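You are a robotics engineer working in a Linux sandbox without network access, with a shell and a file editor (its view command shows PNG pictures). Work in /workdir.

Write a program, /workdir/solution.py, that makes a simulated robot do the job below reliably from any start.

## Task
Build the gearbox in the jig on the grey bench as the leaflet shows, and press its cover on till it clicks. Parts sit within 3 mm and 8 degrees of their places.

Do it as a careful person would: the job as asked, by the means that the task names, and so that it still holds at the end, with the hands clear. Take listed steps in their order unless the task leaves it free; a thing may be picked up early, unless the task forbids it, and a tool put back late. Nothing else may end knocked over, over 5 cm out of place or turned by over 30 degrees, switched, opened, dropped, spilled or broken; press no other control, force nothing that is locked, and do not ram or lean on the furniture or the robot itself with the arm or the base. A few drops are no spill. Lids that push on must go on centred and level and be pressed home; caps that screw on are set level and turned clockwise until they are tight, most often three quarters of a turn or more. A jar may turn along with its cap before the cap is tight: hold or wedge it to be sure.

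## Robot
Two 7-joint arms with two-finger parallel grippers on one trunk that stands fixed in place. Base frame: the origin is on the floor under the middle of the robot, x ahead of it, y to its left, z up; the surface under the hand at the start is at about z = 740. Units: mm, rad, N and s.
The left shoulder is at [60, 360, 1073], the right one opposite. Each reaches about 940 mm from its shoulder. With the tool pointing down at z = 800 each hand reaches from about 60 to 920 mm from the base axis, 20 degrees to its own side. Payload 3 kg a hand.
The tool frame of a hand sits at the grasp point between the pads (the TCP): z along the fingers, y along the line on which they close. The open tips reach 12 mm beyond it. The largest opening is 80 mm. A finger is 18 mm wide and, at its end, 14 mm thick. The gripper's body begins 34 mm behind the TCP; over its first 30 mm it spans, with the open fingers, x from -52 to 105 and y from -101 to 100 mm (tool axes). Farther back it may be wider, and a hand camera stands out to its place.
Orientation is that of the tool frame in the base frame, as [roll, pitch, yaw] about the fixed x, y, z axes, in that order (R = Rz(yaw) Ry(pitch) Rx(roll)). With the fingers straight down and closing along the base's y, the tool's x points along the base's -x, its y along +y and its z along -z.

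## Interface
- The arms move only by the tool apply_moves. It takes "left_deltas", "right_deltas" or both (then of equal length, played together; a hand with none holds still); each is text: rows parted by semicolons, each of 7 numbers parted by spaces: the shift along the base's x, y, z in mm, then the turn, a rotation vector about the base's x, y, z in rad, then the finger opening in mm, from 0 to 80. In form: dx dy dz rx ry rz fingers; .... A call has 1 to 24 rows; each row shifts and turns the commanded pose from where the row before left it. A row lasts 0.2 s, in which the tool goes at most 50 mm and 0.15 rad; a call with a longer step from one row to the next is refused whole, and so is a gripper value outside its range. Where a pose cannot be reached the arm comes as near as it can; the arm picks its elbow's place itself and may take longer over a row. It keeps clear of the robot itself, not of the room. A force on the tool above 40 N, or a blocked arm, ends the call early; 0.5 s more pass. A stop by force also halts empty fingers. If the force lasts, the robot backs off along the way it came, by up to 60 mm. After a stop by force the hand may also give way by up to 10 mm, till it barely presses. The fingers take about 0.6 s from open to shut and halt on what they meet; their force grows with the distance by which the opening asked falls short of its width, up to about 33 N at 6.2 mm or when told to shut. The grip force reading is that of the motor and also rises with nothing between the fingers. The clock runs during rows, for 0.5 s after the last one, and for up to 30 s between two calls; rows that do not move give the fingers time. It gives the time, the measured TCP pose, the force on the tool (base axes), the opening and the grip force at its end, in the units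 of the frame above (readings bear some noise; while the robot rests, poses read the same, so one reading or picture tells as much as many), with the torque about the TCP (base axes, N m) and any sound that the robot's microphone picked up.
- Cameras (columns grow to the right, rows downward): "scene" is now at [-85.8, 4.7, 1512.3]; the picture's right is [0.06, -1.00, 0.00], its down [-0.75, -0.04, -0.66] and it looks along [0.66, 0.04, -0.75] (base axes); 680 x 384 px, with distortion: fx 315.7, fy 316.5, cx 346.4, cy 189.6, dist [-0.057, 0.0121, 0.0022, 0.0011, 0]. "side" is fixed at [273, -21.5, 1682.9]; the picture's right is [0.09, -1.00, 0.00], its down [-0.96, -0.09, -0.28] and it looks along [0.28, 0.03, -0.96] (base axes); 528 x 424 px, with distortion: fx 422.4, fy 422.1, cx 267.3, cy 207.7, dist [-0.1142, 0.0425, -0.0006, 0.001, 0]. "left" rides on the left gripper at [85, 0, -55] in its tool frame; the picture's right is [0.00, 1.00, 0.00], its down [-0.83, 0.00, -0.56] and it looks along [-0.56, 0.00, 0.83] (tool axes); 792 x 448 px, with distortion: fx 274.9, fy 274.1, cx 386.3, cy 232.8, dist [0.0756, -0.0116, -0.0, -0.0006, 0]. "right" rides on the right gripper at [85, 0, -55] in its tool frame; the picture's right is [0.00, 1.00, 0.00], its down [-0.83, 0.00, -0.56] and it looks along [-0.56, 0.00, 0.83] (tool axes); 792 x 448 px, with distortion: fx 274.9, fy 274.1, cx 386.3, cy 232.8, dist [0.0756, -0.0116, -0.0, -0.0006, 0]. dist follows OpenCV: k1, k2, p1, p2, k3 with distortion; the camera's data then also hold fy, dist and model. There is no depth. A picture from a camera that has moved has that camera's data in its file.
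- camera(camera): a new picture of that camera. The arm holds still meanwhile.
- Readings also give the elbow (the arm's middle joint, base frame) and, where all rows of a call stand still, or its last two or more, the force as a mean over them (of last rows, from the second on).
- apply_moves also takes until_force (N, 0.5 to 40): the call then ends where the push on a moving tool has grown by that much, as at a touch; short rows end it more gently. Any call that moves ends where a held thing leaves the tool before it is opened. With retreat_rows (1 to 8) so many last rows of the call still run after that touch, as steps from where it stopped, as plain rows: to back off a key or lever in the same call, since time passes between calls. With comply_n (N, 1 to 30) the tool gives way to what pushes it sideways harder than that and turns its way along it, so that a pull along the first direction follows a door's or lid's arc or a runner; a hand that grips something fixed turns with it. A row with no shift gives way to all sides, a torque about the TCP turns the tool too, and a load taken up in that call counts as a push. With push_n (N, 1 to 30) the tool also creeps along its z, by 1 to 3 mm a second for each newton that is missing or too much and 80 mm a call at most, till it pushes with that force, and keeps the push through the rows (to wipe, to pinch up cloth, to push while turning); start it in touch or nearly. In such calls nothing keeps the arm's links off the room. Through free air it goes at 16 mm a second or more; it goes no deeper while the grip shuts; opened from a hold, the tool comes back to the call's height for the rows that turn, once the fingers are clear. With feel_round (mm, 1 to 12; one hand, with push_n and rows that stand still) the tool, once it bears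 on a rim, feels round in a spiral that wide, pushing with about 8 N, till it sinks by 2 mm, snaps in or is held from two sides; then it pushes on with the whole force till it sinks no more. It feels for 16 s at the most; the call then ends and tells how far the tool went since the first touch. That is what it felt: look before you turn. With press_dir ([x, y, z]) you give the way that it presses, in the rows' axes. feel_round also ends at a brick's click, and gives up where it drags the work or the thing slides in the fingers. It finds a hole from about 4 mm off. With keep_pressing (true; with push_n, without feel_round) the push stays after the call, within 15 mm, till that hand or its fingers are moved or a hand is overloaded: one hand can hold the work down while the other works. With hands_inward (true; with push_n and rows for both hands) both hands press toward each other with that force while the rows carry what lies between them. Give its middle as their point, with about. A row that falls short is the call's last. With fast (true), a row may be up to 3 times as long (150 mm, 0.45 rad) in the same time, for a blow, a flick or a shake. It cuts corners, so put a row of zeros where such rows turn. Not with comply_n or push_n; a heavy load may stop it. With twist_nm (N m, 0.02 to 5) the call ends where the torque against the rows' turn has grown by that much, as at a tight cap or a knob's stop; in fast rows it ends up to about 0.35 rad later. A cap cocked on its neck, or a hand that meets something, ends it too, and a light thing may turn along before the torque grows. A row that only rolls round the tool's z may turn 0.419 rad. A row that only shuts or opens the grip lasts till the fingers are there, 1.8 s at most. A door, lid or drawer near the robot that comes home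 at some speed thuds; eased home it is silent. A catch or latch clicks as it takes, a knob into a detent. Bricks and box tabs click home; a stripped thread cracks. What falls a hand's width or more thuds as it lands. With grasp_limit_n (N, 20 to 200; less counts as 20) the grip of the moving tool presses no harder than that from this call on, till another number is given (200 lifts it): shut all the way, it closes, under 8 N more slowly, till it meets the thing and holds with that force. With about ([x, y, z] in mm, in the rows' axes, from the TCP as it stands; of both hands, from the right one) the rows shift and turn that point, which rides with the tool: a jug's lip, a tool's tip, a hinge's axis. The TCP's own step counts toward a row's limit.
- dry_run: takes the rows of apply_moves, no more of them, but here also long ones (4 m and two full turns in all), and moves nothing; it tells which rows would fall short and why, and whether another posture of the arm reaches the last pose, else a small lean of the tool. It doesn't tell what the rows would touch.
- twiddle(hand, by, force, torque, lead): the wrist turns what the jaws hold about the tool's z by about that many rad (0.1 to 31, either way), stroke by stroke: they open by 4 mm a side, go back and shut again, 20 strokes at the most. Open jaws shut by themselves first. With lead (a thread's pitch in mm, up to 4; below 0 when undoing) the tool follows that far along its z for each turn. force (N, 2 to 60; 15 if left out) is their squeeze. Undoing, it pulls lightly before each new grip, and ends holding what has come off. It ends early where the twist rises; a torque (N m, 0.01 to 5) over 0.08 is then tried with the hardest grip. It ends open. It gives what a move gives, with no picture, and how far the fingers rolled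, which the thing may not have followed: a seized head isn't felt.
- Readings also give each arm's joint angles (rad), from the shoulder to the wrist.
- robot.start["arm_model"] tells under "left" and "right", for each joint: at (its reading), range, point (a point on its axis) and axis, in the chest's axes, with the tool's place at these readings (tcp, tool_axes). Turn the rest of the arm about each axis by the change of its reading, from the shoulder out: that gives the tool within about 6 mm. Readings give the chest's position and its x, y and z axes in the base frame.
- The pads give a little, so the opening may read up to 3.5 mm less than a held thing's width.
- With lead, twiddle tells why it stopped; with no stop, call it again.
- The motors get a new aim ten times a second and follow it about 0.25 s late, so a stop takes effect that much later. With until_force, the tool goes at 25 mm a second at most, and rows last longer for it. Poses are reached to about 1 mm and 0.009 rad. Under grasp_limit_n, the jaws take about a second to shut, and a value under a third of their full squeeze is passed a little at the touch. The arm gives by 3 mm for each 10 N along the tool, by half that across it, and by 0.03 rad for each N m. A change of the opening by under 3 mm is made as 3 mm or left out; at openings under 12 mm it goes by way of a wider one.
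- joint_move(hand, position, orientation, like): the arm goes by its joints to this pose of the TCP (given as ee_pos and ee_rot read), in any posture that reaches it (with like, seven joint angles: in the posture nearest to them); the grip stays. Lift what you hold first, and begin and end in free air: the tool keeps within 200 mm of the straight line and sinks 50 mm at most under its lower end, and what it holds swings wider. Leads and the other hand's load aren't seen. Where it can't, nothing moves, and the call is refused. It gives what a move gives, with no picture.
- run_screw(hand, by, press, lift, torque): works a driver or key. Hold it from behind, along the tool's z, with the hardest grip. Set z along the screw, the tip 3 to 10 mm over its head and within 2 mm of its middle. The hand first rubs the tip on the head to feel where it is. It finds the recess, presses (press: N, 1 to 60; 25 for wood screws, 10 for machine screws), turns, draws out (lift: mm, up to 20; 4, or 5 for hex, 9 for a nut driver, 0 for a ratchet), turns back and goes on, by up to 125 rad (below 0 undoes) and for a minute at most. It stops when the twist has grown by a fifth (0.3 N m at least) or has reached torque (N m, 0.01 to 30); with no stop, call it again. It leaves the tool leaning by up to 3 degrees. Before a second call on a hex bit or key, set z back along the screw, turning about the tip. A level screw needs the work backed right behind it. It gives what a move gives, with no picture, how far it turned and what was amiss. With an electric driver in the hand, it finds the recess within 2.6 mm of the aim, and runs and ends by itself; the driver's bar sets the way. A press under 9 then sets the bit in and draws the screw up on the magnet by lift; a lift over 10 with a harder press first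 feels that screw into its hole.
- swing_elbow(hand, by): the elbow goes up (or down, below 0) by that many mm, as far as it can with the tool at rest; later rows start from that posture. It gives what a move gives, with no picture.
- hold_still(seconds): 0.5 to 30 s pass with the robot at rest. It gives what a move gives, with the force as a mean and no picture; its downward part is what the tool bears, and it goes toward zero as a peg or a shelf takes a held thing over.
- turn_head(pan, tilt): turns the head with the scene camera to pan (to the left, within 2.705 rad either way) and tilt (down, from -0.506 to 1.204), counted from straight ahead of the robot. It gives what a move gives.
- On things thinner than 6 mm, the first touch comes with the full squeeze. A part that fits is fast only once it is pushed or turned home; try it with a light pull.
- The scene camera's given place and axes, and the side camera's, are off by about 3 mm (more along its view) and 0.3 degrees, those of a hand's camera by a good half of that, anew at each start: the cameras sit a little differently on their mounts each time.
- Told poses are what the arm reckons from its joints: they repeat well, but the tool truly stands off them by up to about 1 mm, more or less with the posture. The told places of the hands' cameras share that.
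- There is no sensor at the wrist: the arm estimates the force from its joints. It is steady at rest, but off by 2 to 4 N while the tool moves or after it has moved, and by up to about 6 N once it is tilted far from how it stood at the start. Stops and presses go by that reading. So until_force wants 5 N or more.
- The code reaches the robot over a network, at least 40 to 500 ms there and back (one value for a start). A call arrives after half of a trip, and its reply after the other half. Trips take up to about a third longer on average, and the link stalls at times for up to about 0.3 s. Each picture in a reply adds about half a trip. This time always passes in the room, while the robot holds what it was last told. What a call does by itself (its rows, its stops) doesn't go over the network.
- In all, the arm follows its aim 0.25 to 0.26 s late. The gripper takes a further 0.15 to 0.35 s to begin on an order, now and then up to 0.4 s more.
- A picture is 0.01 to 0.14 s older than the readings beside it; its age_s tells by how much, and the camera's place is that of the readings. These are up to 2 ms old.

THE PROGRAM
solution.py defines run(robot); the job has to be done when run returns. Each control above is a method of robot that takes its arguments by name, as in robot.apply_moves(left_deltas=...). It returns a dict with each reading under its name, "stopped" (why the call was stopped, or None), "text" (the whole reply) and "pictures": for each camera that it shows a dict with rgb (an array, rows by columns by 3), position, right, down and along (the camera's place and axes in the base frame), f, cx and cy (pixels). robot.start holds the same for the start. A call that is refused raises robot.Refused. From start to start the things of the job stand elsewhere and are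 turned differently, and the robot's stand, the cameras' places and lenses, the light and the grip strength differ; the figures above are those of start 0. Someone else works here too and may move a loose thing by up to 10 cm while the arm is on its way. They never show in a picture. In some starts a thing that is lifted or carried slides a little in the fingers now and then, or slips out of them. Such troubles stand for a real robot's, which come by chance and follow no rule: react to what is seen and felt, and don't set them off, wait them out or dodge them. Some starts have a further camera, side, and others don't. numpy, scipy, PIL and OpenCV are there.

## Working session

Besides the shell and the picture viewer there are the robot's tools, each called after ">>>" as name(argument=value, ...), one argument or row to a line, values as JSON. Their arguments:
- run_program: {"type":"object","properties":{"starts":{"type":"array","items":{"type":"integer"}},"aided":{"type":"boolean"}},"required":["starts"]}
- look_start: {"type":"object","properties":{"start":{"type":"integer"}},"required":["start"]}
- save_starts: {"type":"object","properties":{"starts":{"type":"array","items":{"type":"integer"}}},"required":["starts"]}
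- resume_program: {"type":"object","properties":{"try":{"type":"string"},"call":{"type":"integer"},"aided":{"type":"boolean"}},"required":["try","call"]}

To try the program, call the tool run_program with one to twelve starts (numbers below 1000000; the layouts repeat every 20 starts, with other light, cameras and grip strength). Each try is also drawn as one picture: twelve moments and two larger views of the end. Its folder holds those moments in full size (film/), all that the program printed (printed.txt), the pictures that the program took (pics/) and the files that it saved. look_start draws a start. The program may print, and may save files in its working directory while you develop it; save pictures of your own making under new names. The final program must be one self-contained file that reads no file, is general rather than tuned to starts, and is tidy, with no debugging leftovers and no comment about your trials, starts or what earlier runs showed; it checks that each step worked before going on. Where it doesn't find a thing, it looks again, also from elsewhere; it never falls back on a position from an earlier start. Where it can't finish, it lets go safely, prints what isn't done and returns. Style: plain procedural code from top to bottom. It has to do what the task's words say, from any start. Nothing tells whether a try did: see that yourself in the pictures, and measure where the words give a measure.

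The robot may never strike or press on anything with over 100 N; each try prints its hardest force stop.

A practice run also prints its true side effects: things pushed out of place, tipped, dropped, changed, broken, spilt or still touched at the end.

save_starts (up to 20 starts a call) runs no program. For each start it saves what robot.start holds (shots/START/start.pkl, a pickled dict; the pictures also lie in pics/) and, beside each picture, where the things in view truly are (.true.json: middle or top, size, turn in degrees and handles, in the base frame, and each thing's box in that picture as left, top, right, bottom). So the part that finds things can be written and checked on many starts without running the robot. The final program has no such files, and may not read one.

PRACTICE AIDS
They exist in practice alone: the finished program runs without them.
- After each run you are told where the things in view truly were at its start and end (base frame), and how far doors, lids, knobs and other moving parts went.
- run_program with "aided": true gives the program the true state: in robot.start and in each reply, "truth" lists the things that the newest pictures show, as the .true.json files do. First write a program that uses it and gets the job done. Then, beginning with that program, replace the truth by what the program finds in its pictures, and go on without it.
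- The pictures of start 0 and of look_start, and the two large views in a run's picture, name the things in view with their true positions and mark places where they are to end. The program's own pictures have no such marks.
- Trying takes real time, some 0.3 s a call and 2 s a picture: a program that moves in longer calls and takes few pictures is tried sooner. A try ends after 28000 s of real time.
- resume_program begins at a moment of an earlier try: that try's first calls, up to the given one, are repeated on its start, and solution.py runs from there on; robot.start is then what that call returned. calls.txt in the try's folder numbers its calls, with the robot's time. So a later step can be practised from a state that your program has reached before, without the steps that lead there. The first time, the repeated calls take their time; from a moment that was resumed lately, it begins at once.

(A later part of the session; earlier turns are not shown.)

```bash
cd /workdir; wc -l dev/*.py solution.py; cat build.sh; cat dev/core.py
```

```text
    40 dev/bundle.py
    61 dev/bundle2.py
   352 dev/core.py
    34 dev/data.py
    53 dev/dbg.py
    39 dev/e1.py
    18 dev/e2.py
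    17 dev/e3.py
    31 dev/e4.py
    18 dev/e5.py
    29 dev/e6.py
    20 dev/e7.py
   210 dev/find.py
    13 dev/fix.py
    30 dev/geo.py
    59 dev/lib0.py
    80 dev/log.py
    18 dev/mont.py
   217 dev/motion.py
   301 dev/plan.py
    92 dev/shape.py
    12 dev/show.py
   361 dev/task.py
    25 dev/tune.py
    33 dev/viz.py
     6 dev/x.py
    24 dev/x0.py
  1521 solution.py
  3714 total
cd /workdir; cat dev/core.py dev/find.py dev/plan.py dev/motion.py dev/task.py dev/log.py $@ > solution.py; python -c "import solution"
from contextlib import suppress
from functools import lru_cache
from itertools import product, takewhile

import cv2
import numpy as np
from scipy import ndimage
from scipy.spatial import ConvexHull
from scipy.spatial.transform import Rotation


# ---------------------------------------------------------------- frames

def shift(x=0.0, y=0.0, z=0.0):
    frame = np.eye(4)
    frame[:3, 3] = x, y, z
    return frame


def spin(vector):
    frame = np.eye(4)
    frame[:3, :3] = Rotation.from_rotvec(vector).as_matrix()
    return frame


@lru_cache(maxsize=2000)
def turn(axis, degrees):
    return spin(np.radians(degrees) * np.eye(3)["xyz".index(axis)])


def inverse(frame):
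    return np.linalg.inv(frame)


def carry(frame, points):
    return np.asarray(points, float) @ frame[:3, :3].T + frame[:3, 3]


def nudged(frame, step):
    """The frame shifted by step[:3] (mm) and turned by step[3:] (rad) in its own axes."""
    return frame @ shift(*step[:3]) @ spin(step[3:])


def difference(frame, other):
    """The step that nudges frame to other."""
    between = inverse(frame) @ other
    return np.r_[between[:3, 3], Rotation.from_matrix(between[:3, :3]).as_rotvec()]


def unit(vectors):
    return vectors / np.maximum(np.linalg.norm(vectors, axis=-1, keepdims=True), 1e-9)


def heading(vector):
    return np.degrees(np.arctan2(vector[1], vector[0]))


# ---------------------------------------------------------------- shapes

def solid(colour, corners):
    """A convex piece of a model. Pieces without a colour only hide what is behind them."""
    hull = ConvexHull(corners)
    return {"colour": colour, "corners": corners[np.sort(hull.vertices)], "planes": np.unique(hull.equations.round(6), axis=0)}


def block(colour, xs, ys, zs):
    return solid(colour, np.array([[x, y, z] for x in xs for y in ys for z in zs], float))


def rod(colour, axis, ends, radius, flat=99.0, sides=20):
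    angles = (np.arange(sides) + 0.5) * 2 * np.pi / sides
    corners = np.array([[end, radius * np.cos(a), np.clip(radius * np.sin(a), -flat, flat)]
                        for end in ends for a in angles])
    return solid(colour, corners if axis == "x" else corners[:, [1, 0, 2]])


def gear(colour, *wheels):
    return [rod(colour, "y", ends, radius) for ends, radius in wheels] + [rod("steel", "y", (-10, 10), 0.75, sides=8)]


def placed(model, frame):
    """The model's pieces, moved by frame."""
    back = inverse(frame)
    return [{"colour": piece["colour"], "corners": carry(frame, piece["corners"]), "planes": piece["planes"] @ back}
            for piece in model]


def corners_of(model):
    return np.vstack([piece["corners"] for piece in model])


def lowest(model, frame):
    return carry(frame, corners_of(model))[:, 2].min()


def distances(points, pieces):
    """How far each point lies outside the nearest of the pieces; below 0 it is inside."""
    return np.min([(points @ piece["planes"][:, :3].T + piece["planes"][:, 3]).max(axis=-1) for piece in pieces], axis=0)


def both_sides(colour, xs, ys, zs):
    return [block(colour, xs, side * np.array(ys), zs) for side in (1, -1)]


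MODELS = {
    "motor": [rod("blue", "x", (-14.9, -10.7), 10, 7.5, 32), rod("steel", "x", (-10.7, 9.7), 10, 7.5, 32),
              rod("steel", "x", (12, 16), 2.6, sides=12)],
    "crown gear": gear("yellow", ((4.0, 6.2), 6.9), ((-5.3, 4.0), 3.2)),
    "spur gear": gear("blue", ((-4.7, -2.4), 4.9), ((-7.5, -4.7), 2.4)),
    "cam gear": gear("green", ((-7.6, -5.1), 5.85), ((-5.1, -1.5), 3.1), ((-1.5, 4.6), 4.0)),
    "plunger": [rod("white", "x", (-15, 0), 3.95), block("white", (0, 3.9), (-3.6, 3.6), (-3.7, 3.5)),
                block("white", (3.9, 12), (-3.45, 3.45), (-3.7, -1)), block("white", (12, 14.8), (-3.45, 3.45), (-3.7, 2.7))],
    "lever": [rod("black", "y", (-3.2, 3.2), 3.65), block("black", (-8.5, 18.6), (-1.75, 1.75), (-1.75, 1.75)),
              block("black", (14.3, 18.6), (-1.75, 1.75), (0, 7.9)),
              block("black", (-1.8, 1.8), (-1.75, 1.75), (-9.4, 0))],
    "cover": [block("orange", (-54.9, 17.2), (-12, 12), (0, 8.5)),
              solid("orange", np.array([[x, side * y, z] for x in (10, 54.9) for side in (1, -1)
                                        for y, z in ((9.4, 0), (9.4, 4.6), (7, 8.3), (3.5, 9.4))]))],
}

# The housing's frame lies in the middle of its rim: x toward the narrow end, z up. The seats and the kit count from it.
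SEATS = {"motor": shift(-37.6, 0, -3.2), "crown gear": shift(-17.5, 0, -2.2), "spur gear": shift(-9, 0, -2.2),
         "cam gear": shift(-0.5, 0, -2.2), "plunger": shift(36, 0, -6) @ turn("z", 180),
         "lever": shift(12.6, 5.2, -3), "cover": shift()}
HOUSING = [block("orange", (-54.8, 17.3), (-11.8, 11.8), (-12, 0)), block("orange", (0, 54.8), (-9.2, 9.2), (-12, 0))]
WALLS = (both_sides("orange", (-54.8, 17.4), (10.8, 12), (-12, 0)) + both_sides("orange", (-26, 17), (8.5, 9.5), (-12, 0))
         + both_sides("orange", (17.4, 54.8), (8.1, 9.4), (-12, 0))
         + [block("orange", (-54.8, 17.3), (-12, 12), (-12, -11)), block("orange", (0, 54.8), (-9.4, 9.4), (-12, -11)),
            block("orange", (-54.8, -53.6), (-12, 12), (-12, 0)), block("orange", (53.6, 54.8), (-9.4, 9.4), (-12, 0))])
JIG = ([block("tan", (-77, 77), (-30, 30), (-20, -12))]
       + both_sides("tan", (-63, 18), (12.5, 21), (-12, -4)) + both_sides("tan", (18, 63), (10, 21), (-12, -4))
       + [block("tan", end * np.array((55.5, 63)), (-21, 21), (-12, -4)) for end in (1, -1)]
       + [block("", end * np.array((52, 56)), (-5.5, 5.5), (-12, 0.2)) for end in (1, -1)])
RACK_SLOTS = np.array([(x, -40, 0) for x in (-217, -175, -133)])
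GEAR_RACK = [block("black", (-245, -105), (-60, -20), (-20, -17))] + [
    block("black", (x - 4, x + 4), (y - 0.6, y + 0.6), (-17, 1.8)) for x in RACK_SLOTS[:, 0] for y in (-49, -31)]
HOLDERS = [block("tan", *sides) for sides in (
    ((110, 220), (-60, -20), (-20, -17)), ((128, 152), (-43, -37), (-17, -6.7)), ((178, 189), (-45, -35), (-17, 0)),
    ((195, 201), (-44, -36), (-17, 0)), ((115, 215), (53, 67), (-20, -17)), ((121, 129), (43, 77), (-20, -10)),
    ((201, 209), (43, 77), (-20, -10)))]
KIT = JIG + GEAR_RACK + HOLDERS

# A leaflet's frame lies in the middle of its foot, with x pointing behind it.
LEAFLET = [solid("paper", np.array([[x, y, z] for y in (-210, 210) for x, z in ((0, 5), (131, 264), (193, 5))], float))]
BENCH = 740.0
RIM = BENCH + 20


# ---------------------------------------------------------------- cameras

DOWN = turn("y", 180)
TIP = 12.0
MOUNT = shift(85, 0, -55) @ turn("y", -34.2) @ turn("z", 90)

# Straight edges of a finger's black pad as its hand's camera sees them; y counts from the pad's face.
PAD_EDGES = [((8.9, 8.0, 9.33), (8.9, 2.0, 9.33)), ((-7.22, 0.06, 10.85), (-8.78, 0.33, 9.31)),
             ((-8.76, -0.09, 1.85), (-8.85, 0.04, -4.15)), ((-8.76, 1.25, -5.53), (-8.23, 6.75, -5.95)),
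             ((-5.87, 7.92, -6.05), (4.62, 7.89, -6.11)), ((8.87, 9.34, -2.83), (8.75, 9.36, 7.26))]


def project(view, points):
    local = carry(view["from_world"], points)
    depth = np.maximum(local[..., 2], 1.0)
    x, y = local[..., 0] / depth, local[..., 1] / depth
    k1, k2, p1, p2, k3 = view["dist"]
    r2 = np.minimum(x * x + y * y, 4.0)
    k = 1 + r2 * (k1 + r2 * (k2 + r2 * k3))
    return np.stack([view["f"] * (x * k + 2 * p1 * x * y + p2 * (r2 + 2 * x * x)) + view["cx"],
                     view["fy"] * (y * k + p1 * (r2 + 2 * y * y) + 2 * p2 * x * y) + view["cy"]], -1)


def in_picture(view, pixels, margin=3):
    rows, columns = view["rgb"].shape[:2]
    return np.all((pixels >= margin) & (pixels < [columns - margin, rows - margin]), axis=-1)


def sample(image, pixels):
    pixels = pixels.astype(np.float32)
    return cv2.remap(image, pixels[..., 0], pixels[..., 1], cv2.INTER_CUBIC)


def fingers(gap):
    return (both_sides("", (-9.3, 9.3), (gap / 2 - 0.2, gap / 2 + 14), (-6.3, 11.4))
            + both_sides("", (-11, 11), (gap / 2 + 4, gap / 2 + 28), (-34, -6.3)))


def make_view(picture, camera, blockers=()):
    view = {key: picture[key] for key in ("rgb", "f", "fy", "cx", "cy", "dist")}
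    view.update(camera=camera, from_world=inverse(camera), blockers=list(blockers), maps={})
    return view


COLOUR_WEIGHTS = {"blue": (-1, 0, 1), "green": (-0.5, 1, -0.5), "yellow": (0.5, 0.5, -1), "orange": (1, -1, 0),
                  "black": (-1 / 3, -1 / 3, -1 / 3), "white": (0, 0, 1), "steel": (1 / 3, 1 / 3, 1 / 3),
                  "paper": (1 / 3, 1 / 3, 1 / 3), "tan": (0.5, 0.5, -1), "not blue": (1, 0, -1)}


def colour_map(view, colour):
    """A picture that is brighter on things of this colour than around them."""
    if colour not in view["maps"]:
        rgb = view["rgb"].astype(np.float32)
        if colour in ("not orange", "not tan"):
            red, other = rgb[..., 0], rgb[..., 1 if colour == "not orange" else 2]
            view["maps"][colour] = 450 * (other - red) / (red + other + 200)
        else:
            view["maps"][colour] = rgb @ np.array(COLOUR_WEIGHTS[colour], np.float32)
    return view["maps"][colour]


def contrast(inner, outer):
    """The colour map that best tells a thing from what lies behind it."""
    if outer == "orange" or (inner, outer) in (("steel", "blue"), ("white", "tan")):
        return "not " + outer
    return inner


def find_edges(image, pixels, normals, reach, rises_too=False):
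    """Where the image drops most along each normal: the offsets in pixels, and the drops."""
    steps = np.arange(-reach - 1.5, reach + 1.6, 0.5)
    line = pixels[:, None] + steps[None, :, None] * normals[:, None]
    across = normals[:, None, ::-1] * [-1, 1]
    profile = sum(sample(image, line + k * across) for k in (-1, 0, 1)) / 3
    drop = (profile[:, :-4] + profile[:, 1:-3] - profile[:, 3:-1] - profile[:, 4:]) / 2
    drop = np.abs(drop) if rises_too else drop
    steps = steps[2:-2]
    best = np.argmax((drop * np.exp(-0.5 * (steps / (1.2 * reach)) ** 2))[:, 1:-1], axis=1) + 1
    before, peak, after = (drop[np.arange(len(pixels)), best + k] for k in (-1, 0, 1))
    fine = np.clip(0.5 * (before - after) / np.minimum(before - 2 * peak + after, -1e-6), -1, 1)
    return steps[best] + 0.5 * fine, peak


def first_hits(pieces, origin, rays):
    """The index of the piece that each ray meets first, or -1, and the normal of the face that it meets."""
    nearest, which, normals = np.full(len(rays), np.inf), np.full(len(rays), -1), np.zeros((len(rays), 3))
    for index, piece in enumerate(pieces):
        planes = piece["planes"]
        slope = rays @ planes[:, :3].T
        reach = -(planes[:, :3] @ origin + planes[:, 3]) / np.where(np.abs(slope) < 1e-12, 1e-12, slope)
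        entries = np.where(slope < 0, reach, -np.inf)
        enter = entries.max(axis=1)
        hit = (enter < np.where(slope >= 0, reach, np.inf).min(axis=1)) & (enter > 0) & (enter < nearest)
        nearest[hit], which[hit], normals[hit] = enter[hit], index, planes[entries[hit].argmax(axis=1), :3]
    return which, normals


def outline(model, frame, view, around, spacing):
    """Points along the model's visible outline: places, normals in the picture, colours inside and outside."""
    pieces = placed(model, frame) + view["blockers"] + list(around)
    eye = view["camera"][:3, 3]
    starts, ends, owners = [], [], []
    for index, piece in enumerate(pieces[:len(model)]):
        if piece["colour"]:
            ring = cv2.convexHull(project(view, piece["corners"]).astype(np.float32), returnPoints=False).ravel()
            starts.append(piece["corners"][ring])
            ends.append(piece["corners"][np.roll(ring, -1)])
            owners += [index] * len(ring)
    starts, ends, owners = np.vstack(starts), np.vstack(ends), np.array(owners)
    lengths = np.linalg.norm(ends - starts, axis=1)
    marks = np.arange(spacing / 2, lengths.sum(), spacing)
    edge = np.searchsorted(np.cumsum(lengths), marks)
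    along = unit(ends - starts)[edge]
    points = ends[edge] - along * (np.cumsum(lengths)[edge] - marks)[:, None]
    owners = owners[edge]
    middles = np.array([piece["corners"].mean(axis=0) for piece in pieces[:len(model)]])
    outward = unit(np.cross(along, points - eye))
    outward *= np.sign(np.sum(outward * (points - middles[owners]), axis=1))[:, None]
    inside, beside, beyond = first_hits(
        pieces, eye, np.vstack([points + step * outward - eye for step in (-0.05, 0.1, 0.6)]))[0].reshape(3, -1)
    colours = np.array([piece["colour"] for piece in pieces] + [""])
    pixels = project(view, points)
    keep = ((inside == owners) & (colours[beside] != colours[owners]) & (colours[beside] == colours[beyond])
            & in_picture(view, pixels))
    normals = unit(project(view, points + 0.01 * along) - pixels)[:, ::-1] * [-1, 1]
    normals *= np.sign(np.sum(normals * (project(view, points + 0.01 * outward) - pixels), axis=1))[:, None]
    return points[keep], normals[keep], colours[owners][keep], colours[beside][keep]


def edge_misfits(model, frame, view, around, reach, spacing):
    """For each outline point: how far off its edge is seen (px), how sure that is, and how a nudge moves it."""
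    points, normals, inner, outer = outline(model, frame, view, around, spacing)
    pixels = project(view, points)
    misfits, weights = np.zeros(len(points)), np.zeros(len(points))
    for colour, other in set(zip(inner, outer)):
        chosen = (inner == colour) & (outer == other)
        kind = contrast(colour, other)
        misfits[chosen], drops = find_edges(colour_map(view, kind), pixels[chosen], normals[chosen], reach, kind == "steel")
        weights[chosen] = np.clip((drops - 5) / 12, 0, 1)
    local = carry(inverse(frame), points)
    slopes = np.stack([np.sum(normals * (project(view, carry(nudged(frame, step), local)) - pixels), axis=1) / 1e-3
                       for step in 1e-3 * np.eye(6)], axis=1)
    return misfits, weights, slopes


# A picture has to show so many mm of a thing's outline to count in full.
TELLING_OUTLINE = 35


def fit(model, guess, views, leeway, reaches=(6, 4, 2.5, 2, 2), around=(), spacing=0.6, start=None):
    """Lays the model's outline on the edges in the views.

    leeway: how far the frame may differ from the guess along (mm) and about (degrees) its own axes.
    Returns the frame and the share of the outline that lies on edges.
    """
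    stiffness = np.diag(1 / (np.array(leeway, float) * np.r_[1, 1, 1, np.radians([1, 1, 1])]) ** 2)
    frame, share = guess if start is None else start, 0.0
    for reach in reaches:
        misfits, weights, slopes = map(np.concatenate, zip(*[
            edge_misfits(model, frame, view, around, reach, spacing) for view in views]))
        if len(misfits) < 8:
            return frame, 0.0
        drift, step = difference(guess, frame), np.zeros(6)
        for width in (reach, reach / 2, reach / 4):
            trust = weights / (1 + ((misfits - slopes @ step) / width) ** 2)
            step = np.linalg.solve(slopes.T * trust @ slopes + stiffness, slopes.T * trust @ misfits - stiffness @ drift)
        frame = nudged(frame, step)
        on_edges = weights * (np.abs(misfits - slopes @ step) < 1.25)
        share = on_edges.sum() / max(len(on_edges), len(views) * TELLING_OUTLINE / spacing)
    return frame, share


def pad_misfits(picture, mount, gap, reach):
    """How far the pads' edges are seen off their expected places, how sure that is, and how a nudge moves them."""
    view = make_view(picture, mount)
    starts, ends = (np.array(PAD_EDGES)[:, k] + [0, gap / 2, 0] for k in (0, 1))
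    points = np.vstack(np.linspace(starts, ends, 7))
    along = np.tile(ends - starts, (7, 1))
    points, along = np.vstack([points, points * [1, -1, 1]]), np.vstack([-along, along * [1, -1, 1]])
    pixels = project(view, points)
    normals = unit(project(view, points + 0.001 * along) - pixels)[:, ::-1] * [1, -1]
    misfits, drops = find_edges(colour_map(view, "black"), pixels, normals, reach)
    slopes = np.stack([np.sum(normals * (project(make_view(picture, nudged(mount, step)), points) - pixels), axis=1)
                       for step in 1e-3 * np.eye(6)], axis=1) / 1e-3
    return misfits, np.clip((drops - 5) / 15, 0, 1), slopes


def fit_mount(shots):
    """The camera's true place on the hand, from pictures of the fingers at known openings, and how well it fits."""
    stiffness = np.diag(0.1 / np.r_[2, 2, 5, np.radians([0.3, 0.3, 0.3])] ** 2)
    results = []
    for depth in (0, -5, 5):
        mount = MOUNT @ shift(z=depth)
        for reach in (10, 7, 4, 2, 2):
            misfits, weights, slopes = map(np.concatenate, zip(*[
                pad_misfits(picture, mount, gap, reach) for picture, gap in shots]))
            drift, step = difference(MOUNT, mount), np.zeros(6)
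            for width in (reach, reach / 2, reach / 5):
                trust = weights / (1 + ((misfits - slopes @ step) / width) ** 2)
                step = np.linalg.solve(slopes.T * trust @ slopes + stiffness,
                                       slopes.T * trust @ misfits - stiffness @ drift)
            mount = nudged(mount, step)
        results.append((mount, np.mean(weights * (np.abs(misfits) < 0.6))))
    return max(results, key=lambda result: result[1])
```

```bash
cd /workdir; cat dev/task.py
```

```text
# ---------------------------------------------------------------- knowing where things are

SURVEYS = ((560, 0), (630, 45), (440, -30))


def middle_of(name, frame):
    corners = corners_of(MODELS[name])
    return carry(frame, (corners.min(axis=0) + corners.max(axis=0)) / 2)


def yaw_of(frame):
    """The turn of a tool pose about the upright, as upright() counts it."""
    return heading(frame[:3, 1]) - 90


def housing_yaw(hand):
    """The turn at which the hand works along the housing."""
    along = heading(state["housing"][:3, 0])
    return min(along, along + 180, key=lambda yaw: abs(wrist_angle(hand, upright(*state["housing"][:3, 3], yaw))))


def candidates(name, views):
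    """The poses at which a survey may show the part, best first, leaving out what is known to be something else."""
    others = state["leaflets"] + [piece for piece in known_things(name) if piece["colour"] not in ("tan", "black")]
    others += [block("", *np.add.outer(place, (-15, 15))) for place in state["mistaken"]]
    found = find_part(name, views, WORK_MIDDLE, WORK_REACH, known_things(name))
    return [frame for frame, share in found
            if share > 0.3 and distances(middle_of(name, frame), others) > 2 and frame[0, 3] > state["edge"]]


def get_ready():
    """Calibrates the hands' cameras and finds the leaflets, the jig and the parts."""
    for hand, side in (("left", 1), ("right", -1)):
        go(hand, upright(400, side * 420, 1000))
    for hand, side in (("left", 1), ("right", -1)):
        for y in (420, 340, 480):
            if go(hand, upright(400, side * y, 850)) and calibrate(hand) > 0.4:
                break
        park(hand)
    head_view = look_from_head(-0.15, 0.8)
    state["edge"] = find_bench_edge(head_view)
    for x, offset in SURVEYS:
        views = survey(x, offset)
        state["leaflets"] = [piece for frame in find_leaflets(head_view, views) for piece in placed(LEAFLET, frame @ shift(-3))]
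        housing, share = find_kit(views)
        if share > 0.2:
            break
    else:
        return False
    state.update(jig=housing, housing=housing)
    for name in reversed(MODELS):
        for frame in candidates(name, views)[:1]:
            state["parts"][name] = frame
    state["clutter"] = find_clutter(views, obstacles())
    return True


def in_housing(name):
    return name in state["parts"] and distances(
        middle_of(name, state["parts"][name]), placed(HOUSING, state["housing"])) < 12


def fit_housing(hand, views):
    """Notes where this hand sees the open housing. The parts in it keep their places in it."""
    before = state["housing"]
    around = placed(JIG, before) + [piece for name, frame in state["parts"].items() for piece in placed(MODELS[name], frame)]
    frame, share = fit(HOUSING, before, views, (3, 3, 3, 0.05, 0.05, 1), around=around, spacing=1)
    if share < 0.4 or np.any(np.abs(difference(state["jig"], frame)[:3]) > (6, 6, 3)):
        return False
    for name in list(filter(in_housing, MODELS)):
        state["parts"][name] = frame @ inverse(before) @ state["parts"][name]
    state.update(housing=frame, measured_by=hand)
    return True


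def measure_housing(name, hand):
    """Measures the housing, which has some play in the jig, with the hand that is to put the part into it."""
    if state["measured_by"] != hand:
        views = look_round(hand, (state["housing"] @ SEATS[name])[:3, 3], housing_yaw(hand))
        if len(views) > 1:
            fit_housing(hand, views)


def look_at(name, hand, yaw):
    """Looks closely where the part is thought to be. Notes its pose, or forgets it if the part isn't there."""
    model = MODELS[name]
    for _ in range(3):
        views = look_round(hand, middle_of(name, state["parts"][name]), yaw)
        if len(views) < 2:
            break
        if in_housing(name) and not in_housing("cover"):
            fit_housing(hand, views)
        guess, known = state["parts"][name], known_things(name)
        spot = middle_of(name, guess)
        tilt = 0.3 if lies_flat(name, spot, known) else 4
        frame = fit(model, guess, views, (3, 3, 3, 2 * tilt, 2 * tilt, 8), (6, 4, 2.5), known)[0]
        frame, share = fit(model, frame, views, (2, 2, 2, tilt, tilt, 4), (3, 2, 2), known, 0.4)
        frame, share = completed(name, frame, share, views, known)
        found = [(frame, share + 0.05)]
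        if share < 0.8:
            reach = np.ptp(corners_of(model), axis=0).max() / 2 + 40
            found += find_part(name, views, spot[:2], (reach, reach), known)
        frame, share = max(found, key=lambda result: result[1] - np.linalg.norm(middle_of(name, result[0]) - spot) / 400)
        note(name, hand, views, found, guess)
        if share < (0.42 if name == "motor" else 0.52):
            break
        state["parts"][name] = frame
        state["clutter"] = [piece for piece in state["clutter"] if distances(middle_of(name, frame), [piece]) > 0]
        if np.linalg.norm(middle_of(name, frame) - spot) < 15:
            return True
    del state["parts"][name]
    return False


def nearer_hand(frame):
    return "left" if frame[1, 3] > 0 else "right"


def search(name):
    """Looks for the part all over the bench."""
    for x, offset in SURVEYS:
        for frame in candidates(name, survey(x, offset))[:3]:
            state["parts"][name] = frame
            if look_at(name, nearer_hand(frame), 0):
                return True
    return False


def seated(name, leniency=1.0):
    """Whether the part was last seen, or put, well within the tolerance of its seat."""
    error = difference(state["housing"] @ SEATS[name], state["parts"][name]) / leniency
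    turned = np.degrees(np.linalg.norm(error[3:]))
    return np.linalg.norm(error[:3]) < (3 if name == "cover" else 2) and turned < (8 if name == "lever" else 5.5)


# ---------------------------------------------------------------- handling the parts

def reachable_plan(name, preferred):
    for _ in range(8):
        plan = choose(name, preferred, not (name == "cover" and in_housing(name)))
        if plan is None:
            break
        use(plan["hand"])
        short = [plan[key] for key in ("take", "put") if not in_reach(plan["hand"], plan[key])]
        if not short:
            return plan
        state["doubts"] += [(plan["hand"], frame, np.inf) for frame in short]
    return None


def in_hand(name, hand, held):
    """How far the part is seen from where it should be before the hand (mm), and how well it is seen."""
    frame = tool(hand) @ held
    view, known = look(hand), known_things(name)
    seen, share = fit(MODELS[name], frame, [view], (1.5, 0.3, 1.5, 0.3, 0.3, 0.3), around=known, spacing=0.4)
    note_hand(name, hand, view, frame, seen, share)
    if len(outline(MODELS[name], frame, view, known, 1)[0]) < TELLING_OUTLINE:
        return 0.0, 1.0
    sight = unit(middle_of(name, frame) - view["camera"][:3, 3])
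    return np.linalg.norm(np.cross(middle_of(name, seen) - middle_of(name, frame), sight)), share


def sits_true(name, plan, held):
    """Whether the part sits in the fingers well enough for where it is to go."""
    return in_hand(name, plan["hand"], held)[0] < plan["slack"] or not plan["seats"]


def take(name, plan):
    """Grips and lifts the part. Returns its frame in the tool's axes, or None if the hand is empty."""
    hand, (width, wide) = plan["hand"], plan["gaps"]
    hover = plan["take"] @ shift(z=-16)
    grip(hand, wide)
    if not travel(hand, hover):
        return None
    off, share = in_hand(name, hand, inverse(tool(hand)) @ state["parts"][name])
    if share < 0.2 or off > 2:
        return None
    if not (go(hand, plan["take"], until_force=10) and settle(hand, np.eye(4), plan["take"], (0.45, 0.25, 0.3))):
        go(hand, hover, pace=8)
        return None
    grip(hand, max(0.0, width - (4 if name in ("motor", "cover") else 3)))
    miss = difference(plan["take"], tool(hand))
    held = shift(-miss[0], 0, -miss[2]) @ inverse(plan["held"])
    if holding(hand, width) and sits_true(name, plan, held):
        go(hand, shift(z=18) @ tool(hand), pace=6)
        if holding(hand, width):
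            return held
    let_go(hand, wide)
    return None


def let_go(hand, gap):
    grip(hand, gap)
    go(hand, shift(z=18) @ tool(hand), pace=8)


def feel_for_bay(hand, held):
    """Feels the motor into its bay, which is barely longer. The end wall stops it higher up than the cradle does."""
    seat, along = state["housing"] @ SEATS["motor"], -0.1
    for _ in range(8):
        if not settle(hand, held, seat @ shift(along, 0, 11.5), (0.2, 0.4, 0.5)):
            break
        go(hand, shift(z=-7) @ state["aim"][hand], until_force=5, pace=1.5)
        height = difference(seat, tool(hand) @ held)[2]
        if height < 6.2:
            return True
        along += 0.4 if height > 8.6 else -0.4
        go(hand, shift(z=11.5 - height) @ tool(hand), pace=4)
    return False


def lower_to_seat(name, hand, held, goal):
    """Brings the part to where it is to be let go. Returns whether it got there unhindered."""
    if name == "motor":
        return feel_for_bay(hand, held)
    if name == "cover":
        seen, share = fit(MODELS[name], tool(hand) @ held, [look(hand)], (2, 0.3, 2, 0.3, 1, 0.3), around=known_things(name))
        held = inverse(tool(hand)) @ seen if share > 0.7 else held
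    for _ in range(3):
        if (settle(hand, held, shift(z=5) @ goal, (0.8, 0.4, 1)) and go(hand, shift(z=-5) @ state["aim"][hand], until_force=8)
                and settle(hand, held, goal, (0.4, 0.2, 0.5))):
            return True
        go(hand, shift(z=12) @ goal @ inverse(held), pace=6)
    return False


def put(name, plan, held):
    """Carries the part to its place, lowers it and lets go.

    A part that has slid in the fingers or won't go in is laid aside. Where the way is barred, it goes back to where it lay.
    """
    hand, (width, wide) = plan["hand"], plan["gaps"]
    goal = plan["put"] @ inverse(plan["held"])
    if travel(hand, shift(z=12) @ goal @ inverse(held), name):
        if not plan["seats"]:
            go(hand, goal @ inverse(held), until_force=8)
        elif not (sits_true(name, plan, held) and lower_to_seat(name, hand, held, goal)):
            state["measured_by"] = None
            aside = way_to_lay(name, hand, plan, free_spots(name), np.inf)[1]
            return put(name, dict(plan, put=plan["take"] if aside is None else aside, seats=False), held)
    elif holding(hand, width) and travel(hand, shift(z=12) @ plan["take"], name):
        go(hand, plan["take"], until_force=5)
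    frame = tool(hand) @ held
    if plan["seats"] and np.linalg.norm(frame[:3, 3] - goal[:3, 3]) < 8:
        frame = state["housing"] @ SEATS[name]
    state["parts"][name] = shift(z=min(0.0, RIM - frame[2, 3])) @ frame
    let_go(hand, wide)


def nudge(name):
    """Moves a part that can't be gripped toward the open. Returns whether there was a way to try."""
    stroke = choose_nudge(name)
    if stroke is None:
        return False
    hand, start, end = stroke
    state["doubts"].append((hand, start, 5))
    use(hand)
    grip(hand, 0)
    if travel(hand, shift(z=15) @ start) and go(hand, start, until_force=10, pace=3):
        go(hand, end, until_force=8, pace=3)
        state["parts"][name] = shift(*(tool(hand) - start)[:3, 3] / 2) @ state["parts"][name]
    go(hand, shift(z=20) @ tool(hand), pace=8)
    return True


def bring(name, done):
    """Moves the part toward its seat, by way of a free spot where need be, till a close look finds that done."""
    hand, misses = state["hand"], 0
    for attempt in range(24):
        if name not in state["parts"] and not search(name):
            return False
        plan = None if done(name) else reachable_plan(name, hand)
        if plan:
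            hand = plan["hand"]
            if plan["seats"] and not in_housing(name):
                measure_housing(name, hand)
        elif not in_housing(name):
            hand = nearer_hand(state["parts"][name])
        if not look_at(name, hand, yaw_of(plan["take"]) if plan else housing_yaw(hand)):
            continue
        if done(name):
            state["measured_by"] = None
            return True
        plan = reachable_plan(name, hand)
        note_plan(name, plan)
        if plan is None and done is seated and seated(name, 1.45):
            return True
        if (plan is None or misses * (plan["cost"] + 26) > 75) and nudge(name):
            misses = 0
            continue
        if plan is None:
            if in_housing(name):
                return False
            state["mistaken"].append(middle_of(name, state["parts"].pop(name)))
        elif plan["hand"] == hand and (state["measured_by"] == hand or not plan["seats"]):
            state["doubts"].append((hand, plan["take"], 1.5))
            plan["slack"] = (0.9 if "gear" in name else 1.2) + attempt / 8
            held = take(name, plan)
            misses = misses + 1 if held is None else 0
            if held is not None:
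                put(name, plan, held)
        else:
            hand = plan["hand"]
    return False


def clicked():
    return "snap" in state["sounds"] or "click" in state["sounds"]


def press_cover():
    """Presses the middle of the cover with the shut fingers. Returns whether it was heard to snap home."""
    hand = state["hand"]
    above = upright(*carry(state["parts"]["cover"], (-3, 0, TIP + 16)), housing_yaw(hand))
    grip(hand, 0)
    if not travel(hand, above):
        return False
    state["sounds"] = ""
    go(hand, shift(z=-12) @ above, until_force=5)
    note_press(hand, 5)
    for force in (15, 25, 30):
        if not clicked():
            play(hand, [[0] * 7] * 6, push_n=force)
            note_press(hand, force)
    go(hand, shift(z=20) @ above)
    return clicked()


def build():
    """Does the job. Returns what is left undone, if anything."""
    if not get_ready():
        return "the jig was not found"
    inner = [name for name in MODELS if name != "cover"]
    for names in (inner + list(MODELS), MODELS, MODELS):
        for name in names:
            if not bring(name, seated):
                return "the %s is not in its place" % name
        if press_cover():
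            return None
        if not bring("cover", lambda name: not in_housing(name)):
            break
    return "the cover has not clicked"


def run(robot):
    state.clear()
    state.update(robot=robot, readings=robot.start, gap={"left": 80.0, "right": 80.0}, mount={}, parts={}, leaflets=[],
                 edge=100, clutter=[], mistaken=[], doubts=[], measured_by=None, hand="left", sounds="", random=np.random.default_rng(0))
    state["aim"] = {hand: tool(hand) for hand in SHOULDERS}
    try:
        undone = build()
    except robot.Refused as refusal:
        undone = "the robot refused a move (%s)" % refusal
    for hand in SHOULDERS:
        if state["readings"][hand + "_finger_force"] > 5 and opening(hand) > 0.5:
            go(hand, shift(z=BENCH - tool(hand)[2, 3]) @ tool(hand), until_force=5)
            let_go(hand, min(80.0, opening(hand) + 8))
        park(hand)
    print("Not finished: " + undone + "." if undone else "The gearbox is built and its cover has clicked.")
```

```bash
cd /workdir; cat dev/motion.py
```

```text
# ---------------------------------------------------------------- moving

PARKING = {"left": (400, 500, 1000), "right": (330, -600, 950)}


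def tool(hand):
    frame = shift(*state["readings"][hand + "_ee_pos"])
    frame[:3, :3] = Rotation.from_euler("xyz", state["readings"][hand + "_ee_rot"]).as_matrix()
    return frame


def opening(hand):
    return state["readings"][hand + "_finger_gap"]


def gaps_of(hand):
    return (round(opening(hand)),) * 2


def push_on(hand):
    return np.linalg.norm(state["readings"][hand + "_wrist_force"])


def holding(hand, width):
    return state["readings"][hand + "_finger_force"] > 5 and max(0.5, width - 3.7) < opening(hand) < width + 1


def upright(x, y, z, yaw=0.0):
    return shift(x, y, z) @ turn("z", yaw) @ DOWN


def steps(start, end, pace):
    """The straight way from start to end in equal steps: their count, and the shift and turn of each."""
    travel = end[:3, 3] - start[:3, 3]
    twist = Rotation.from_matrix(end[:3, :3] @ start[:3, :3].T).as_rotvec()
    count = int(max(1, np.ceil(np.linalg.norm(travel) / pace), np.ceil(np.linalg.norm(twist) / 0.14)))
    return count, travel / count, twist / count


def deltas(hand, rows):
    return {hand + "_deltas": "; ".join(" ".join("%.5f" % value for value in row) for row in rows)}


def play(hand, rows, **options):
    for first in range(0, len(rows), 24):
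        state["readings"] = state["robot"].apply_moves(**deltas(hand, rows[first:first + 24]), **options)
        state["sounds"] += str(state["readings"].get("heard") or "")
        if state["readings"]["stopped"]:
            return False
    return True


def go(hand, *frames, pace=40.0, **options):
    """Moves through the frames in straight lines. Returns whether the hand got there unhindered."""
    rows, start, gap = [], state["aim"][hand], state["gap"][hand]
    if np.any(np.abs(difference(start, tool(hand))) > [1.5] * 3 + [0.015] * 3):
        start = tool(hand)
    for frame in frames:
        count, travel, twist = steps(start, frame, pace)
        rows += [[*travel, *twist, gap]] * count + [[0] * 6 + [gap]]
        start = frame
    arrived = play(hand, rows, **options) and np.all(np.abs(difference(start, tool(hand))) < [4] * 3 + [0.04] * 3)
    state["aim"][hand] = start if arrived else tool(hand)
    return arrived


def grip(hand, gap):
    state["gap"][hand] = gap
    play(hand, [[0] * 6 + [gap]] * 2)
    return opening(hand)


def settle(hand, held, goal, within):
    """Brings held (a frame in the tool's axes) to goal, to within so many mm along the goal's axes.

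    The joints move in small steps, so slightly different aims are tried till one lands well.
    """
    bias = np.zeros(6)
    for attempt in range(40):
        dither = state["random"].uniform(-1, 1, 6) * [0.2, 0.2, 0.2, 0.005, 0.005, 0.005] * (attempt > 0)
        if not go(hand, nudged(goal, bias + dither) @ inverse(held), pace=8) or push_on(hand) > 10:
            return False
        error = difference(goal, tool(hand) @ held)
        if np.all(np.abs(error[:3]) <= np.array(within) * (1 + attempt / np.array([25, 25, 10]))):
            return True
        bias = np.clip(bias - error / (attempt + 3), *np.outer([-1, 1], [1.5, 1.5, 0.7] + [0.015] * 3))
    return False


def swing(hand, start, end):
    """Frames on the way from start to end, such that the wrist turns within its range and a leaning tool is righted."""
    first, last = wrist_angle(hand, start), wrist_angle(hand, end)
    far = abs(last - first + bearing(hand, end) - bearing(hand, start)) > 100
    frames = []
    for share in np.linspace(0, 1, 4)[[start[2, 2] > -0.87, far, far, end[2, 2] > -0.87]]:
        frame = shift(*(start[:3, 3] + share * (end[:3, 3] - start[:3, 3]))) @ DOWN
        frames.append(frame @ turn("z", wrist_angle(hand, frame) - first - share * (last - first)))
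    return frames + [end]


def way_room(hand, frames, pieces):
    """The least room that the hand has on its way through the frames."""
    least, start = 5.0, tool(hand)
    for frame in frames:
        count, travel, twist = steps(start, frame, 20)
        for k in range(1, count + 1):
            between = spin(k * twist) @ start
            between[:3, 3] = start[:3, 3] + k * travel
            least = min(least, room(between, gaps_of(hand), pieces))
        start = frame
    return least


def travel(hand, goal, without=None):
    """Goes to goal over the things on the bench, drawing back from tall ones where it has to."""
    start, pieces, ways = tool(hand), obstacles(without), []
    for back, height in ((0, 800), (0, 840), (50, 840), (100, 860), (170, 880)):
        up, over = (shift(z=max(0.0, height - frame[2, 3])) @ frame for frame in (start, goal))
        frames = [up, shift(-back) @ up] + swing(hand, shift(-back) @ up, shift(-back) @ over) + [over, goal]
        frames = [frame for frame, last in zip(frames, [start] + frames) if np.abs(frame - last).max() > 1e-6]
        ways.append((way_room(hand, frames, pieces), frames))
        if ways[-1][0] >= min(5.0, room(goal, gaps_of(hand), pieces)) - 0.5:
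            break
    least, frames = max(ways, key=lambda way: way[0])
    return least > -2 and go(hand, *frames)


def in_reach(hand, goal):
    rows, start = [], tool(hand)
    for frame in swing(hand, start, shift(z=50) @ goal) + [goal]:
        count, travel, twist = steps(start, frame, 40)
        rows.append([*count * travel, *count * twist, state["gap"][hand]])
        start = frame
    return "short" not in state["robot"].dry_run(**deltas(hand, rows))["text"]


def park(hand):
    """Takes the hand aside. An arm that has wound itself up gets its first posture back there."""
    joints = hand + "_joint angles"
    home = state["robot"].start[joints]
    if travel(hand, upright(*PARKING[hand])) and abs(state["readings"][joints][2] - home[2]) < 1.2:
        return
    go(hand, shift(z=max(0.0, 900 - tool(hand)[2, 3])) @ tool(hand))
    with suppress(state["robot"].Refused):
        state["readings"] = state["robot"].joint_move(
            hand=hand, position=list(PARKING[hand]), orientation=[np.pi, 0, np.pi], like=list(home))
        state["aim"][hand] = tool(hand)


def use(hand):
    """Clears the work area of the other hand."""
    state["hand"] = hand
    for other, place in PARKING.items():
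        if other != hand and np.linalg.norm(tool(other)[:3, 3] - place) > 10:
            park(other)


# ---------------------------------------------------------------- looking

def take_picture(camera):
    return state["robot"].camera(camera=camera)["pictures"][camera]


def look(hand):
    return make_view(take_picture(hand), tool(hand) @ state["mount"][hand], placed(fingers(opening(hand)), tool(hand)))


def look_from_head(pan, tilt):
    state["readings"] = state["robot"].turn_head(pan=pan, tilt=tilt)
    picture = take_picture("scene")
    camera = shift(*picture["position"])
    camera[:3, :3] = np.transpose([picture["right"], picture["down"], picture["along"]])
    return make_view(picture, camera)


def calibrate(hand):
    shots = []
    for gap in (25, 80):
        grip(hand, gap)
        shots.append((take_picture(hand), opening(hand)))
    state["mount"][hand], share = fit_mount(shots)
    return share


def survey(x, offset):
    """Pictures of the whole work area from both hands."""
    views = []
    for hand, side in (("left", 1), ("right", -1)):
        use(hand)
        grip(hand, 80)
        for frame in [shift(x, side * (y + offset), 890) @ turn("y", 15) @ DOWN for y in (400, 280, 160, 40)] + [
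                upright(x - 40, side * 130, 900)]:
            if travel(hand, frame):
                views.append(look(hand))
    return views


def viewpoints(hand, spot, yaw):
    """Three poses from which the hand sees the spot closely, turned as nearly to yaw as there is room for."""
    pieces = obstacles()
    choices = sorted((abs(twist) / 30 + back / 20 + rise / 15, twist, back, rise)
                     for twist in range(-150, 181, 30) for back in range(0, 126, 25) for rise in (0, 25))
    for _, twist, back, rise in choices:
        place = shift(*spot[:2], max(spot[2], BENCH + 12) + 35 + rise) @ turn("z", yaw + twist)
        frames = [place @ shift(x - back, y) @ DOWN for x, y in ((0, -40), (0, 40), (15, 0), (40, 0), (65, 0))]
        usable = list(takewhile(lambda frame: strain(hand, frame) < 1 and room(frame, (80, 80), pieces) > 3, frames))
        if len(usable) > 2:
            return usable[:2] + usable[-1:]
    return []


def look_round(hand, spot, yaw):
    use(hand)
    grip(hand, 80)
    return [look(hand) for frame in viewpoints(hand, spot, yaw) if travel(hand, frame)]
```

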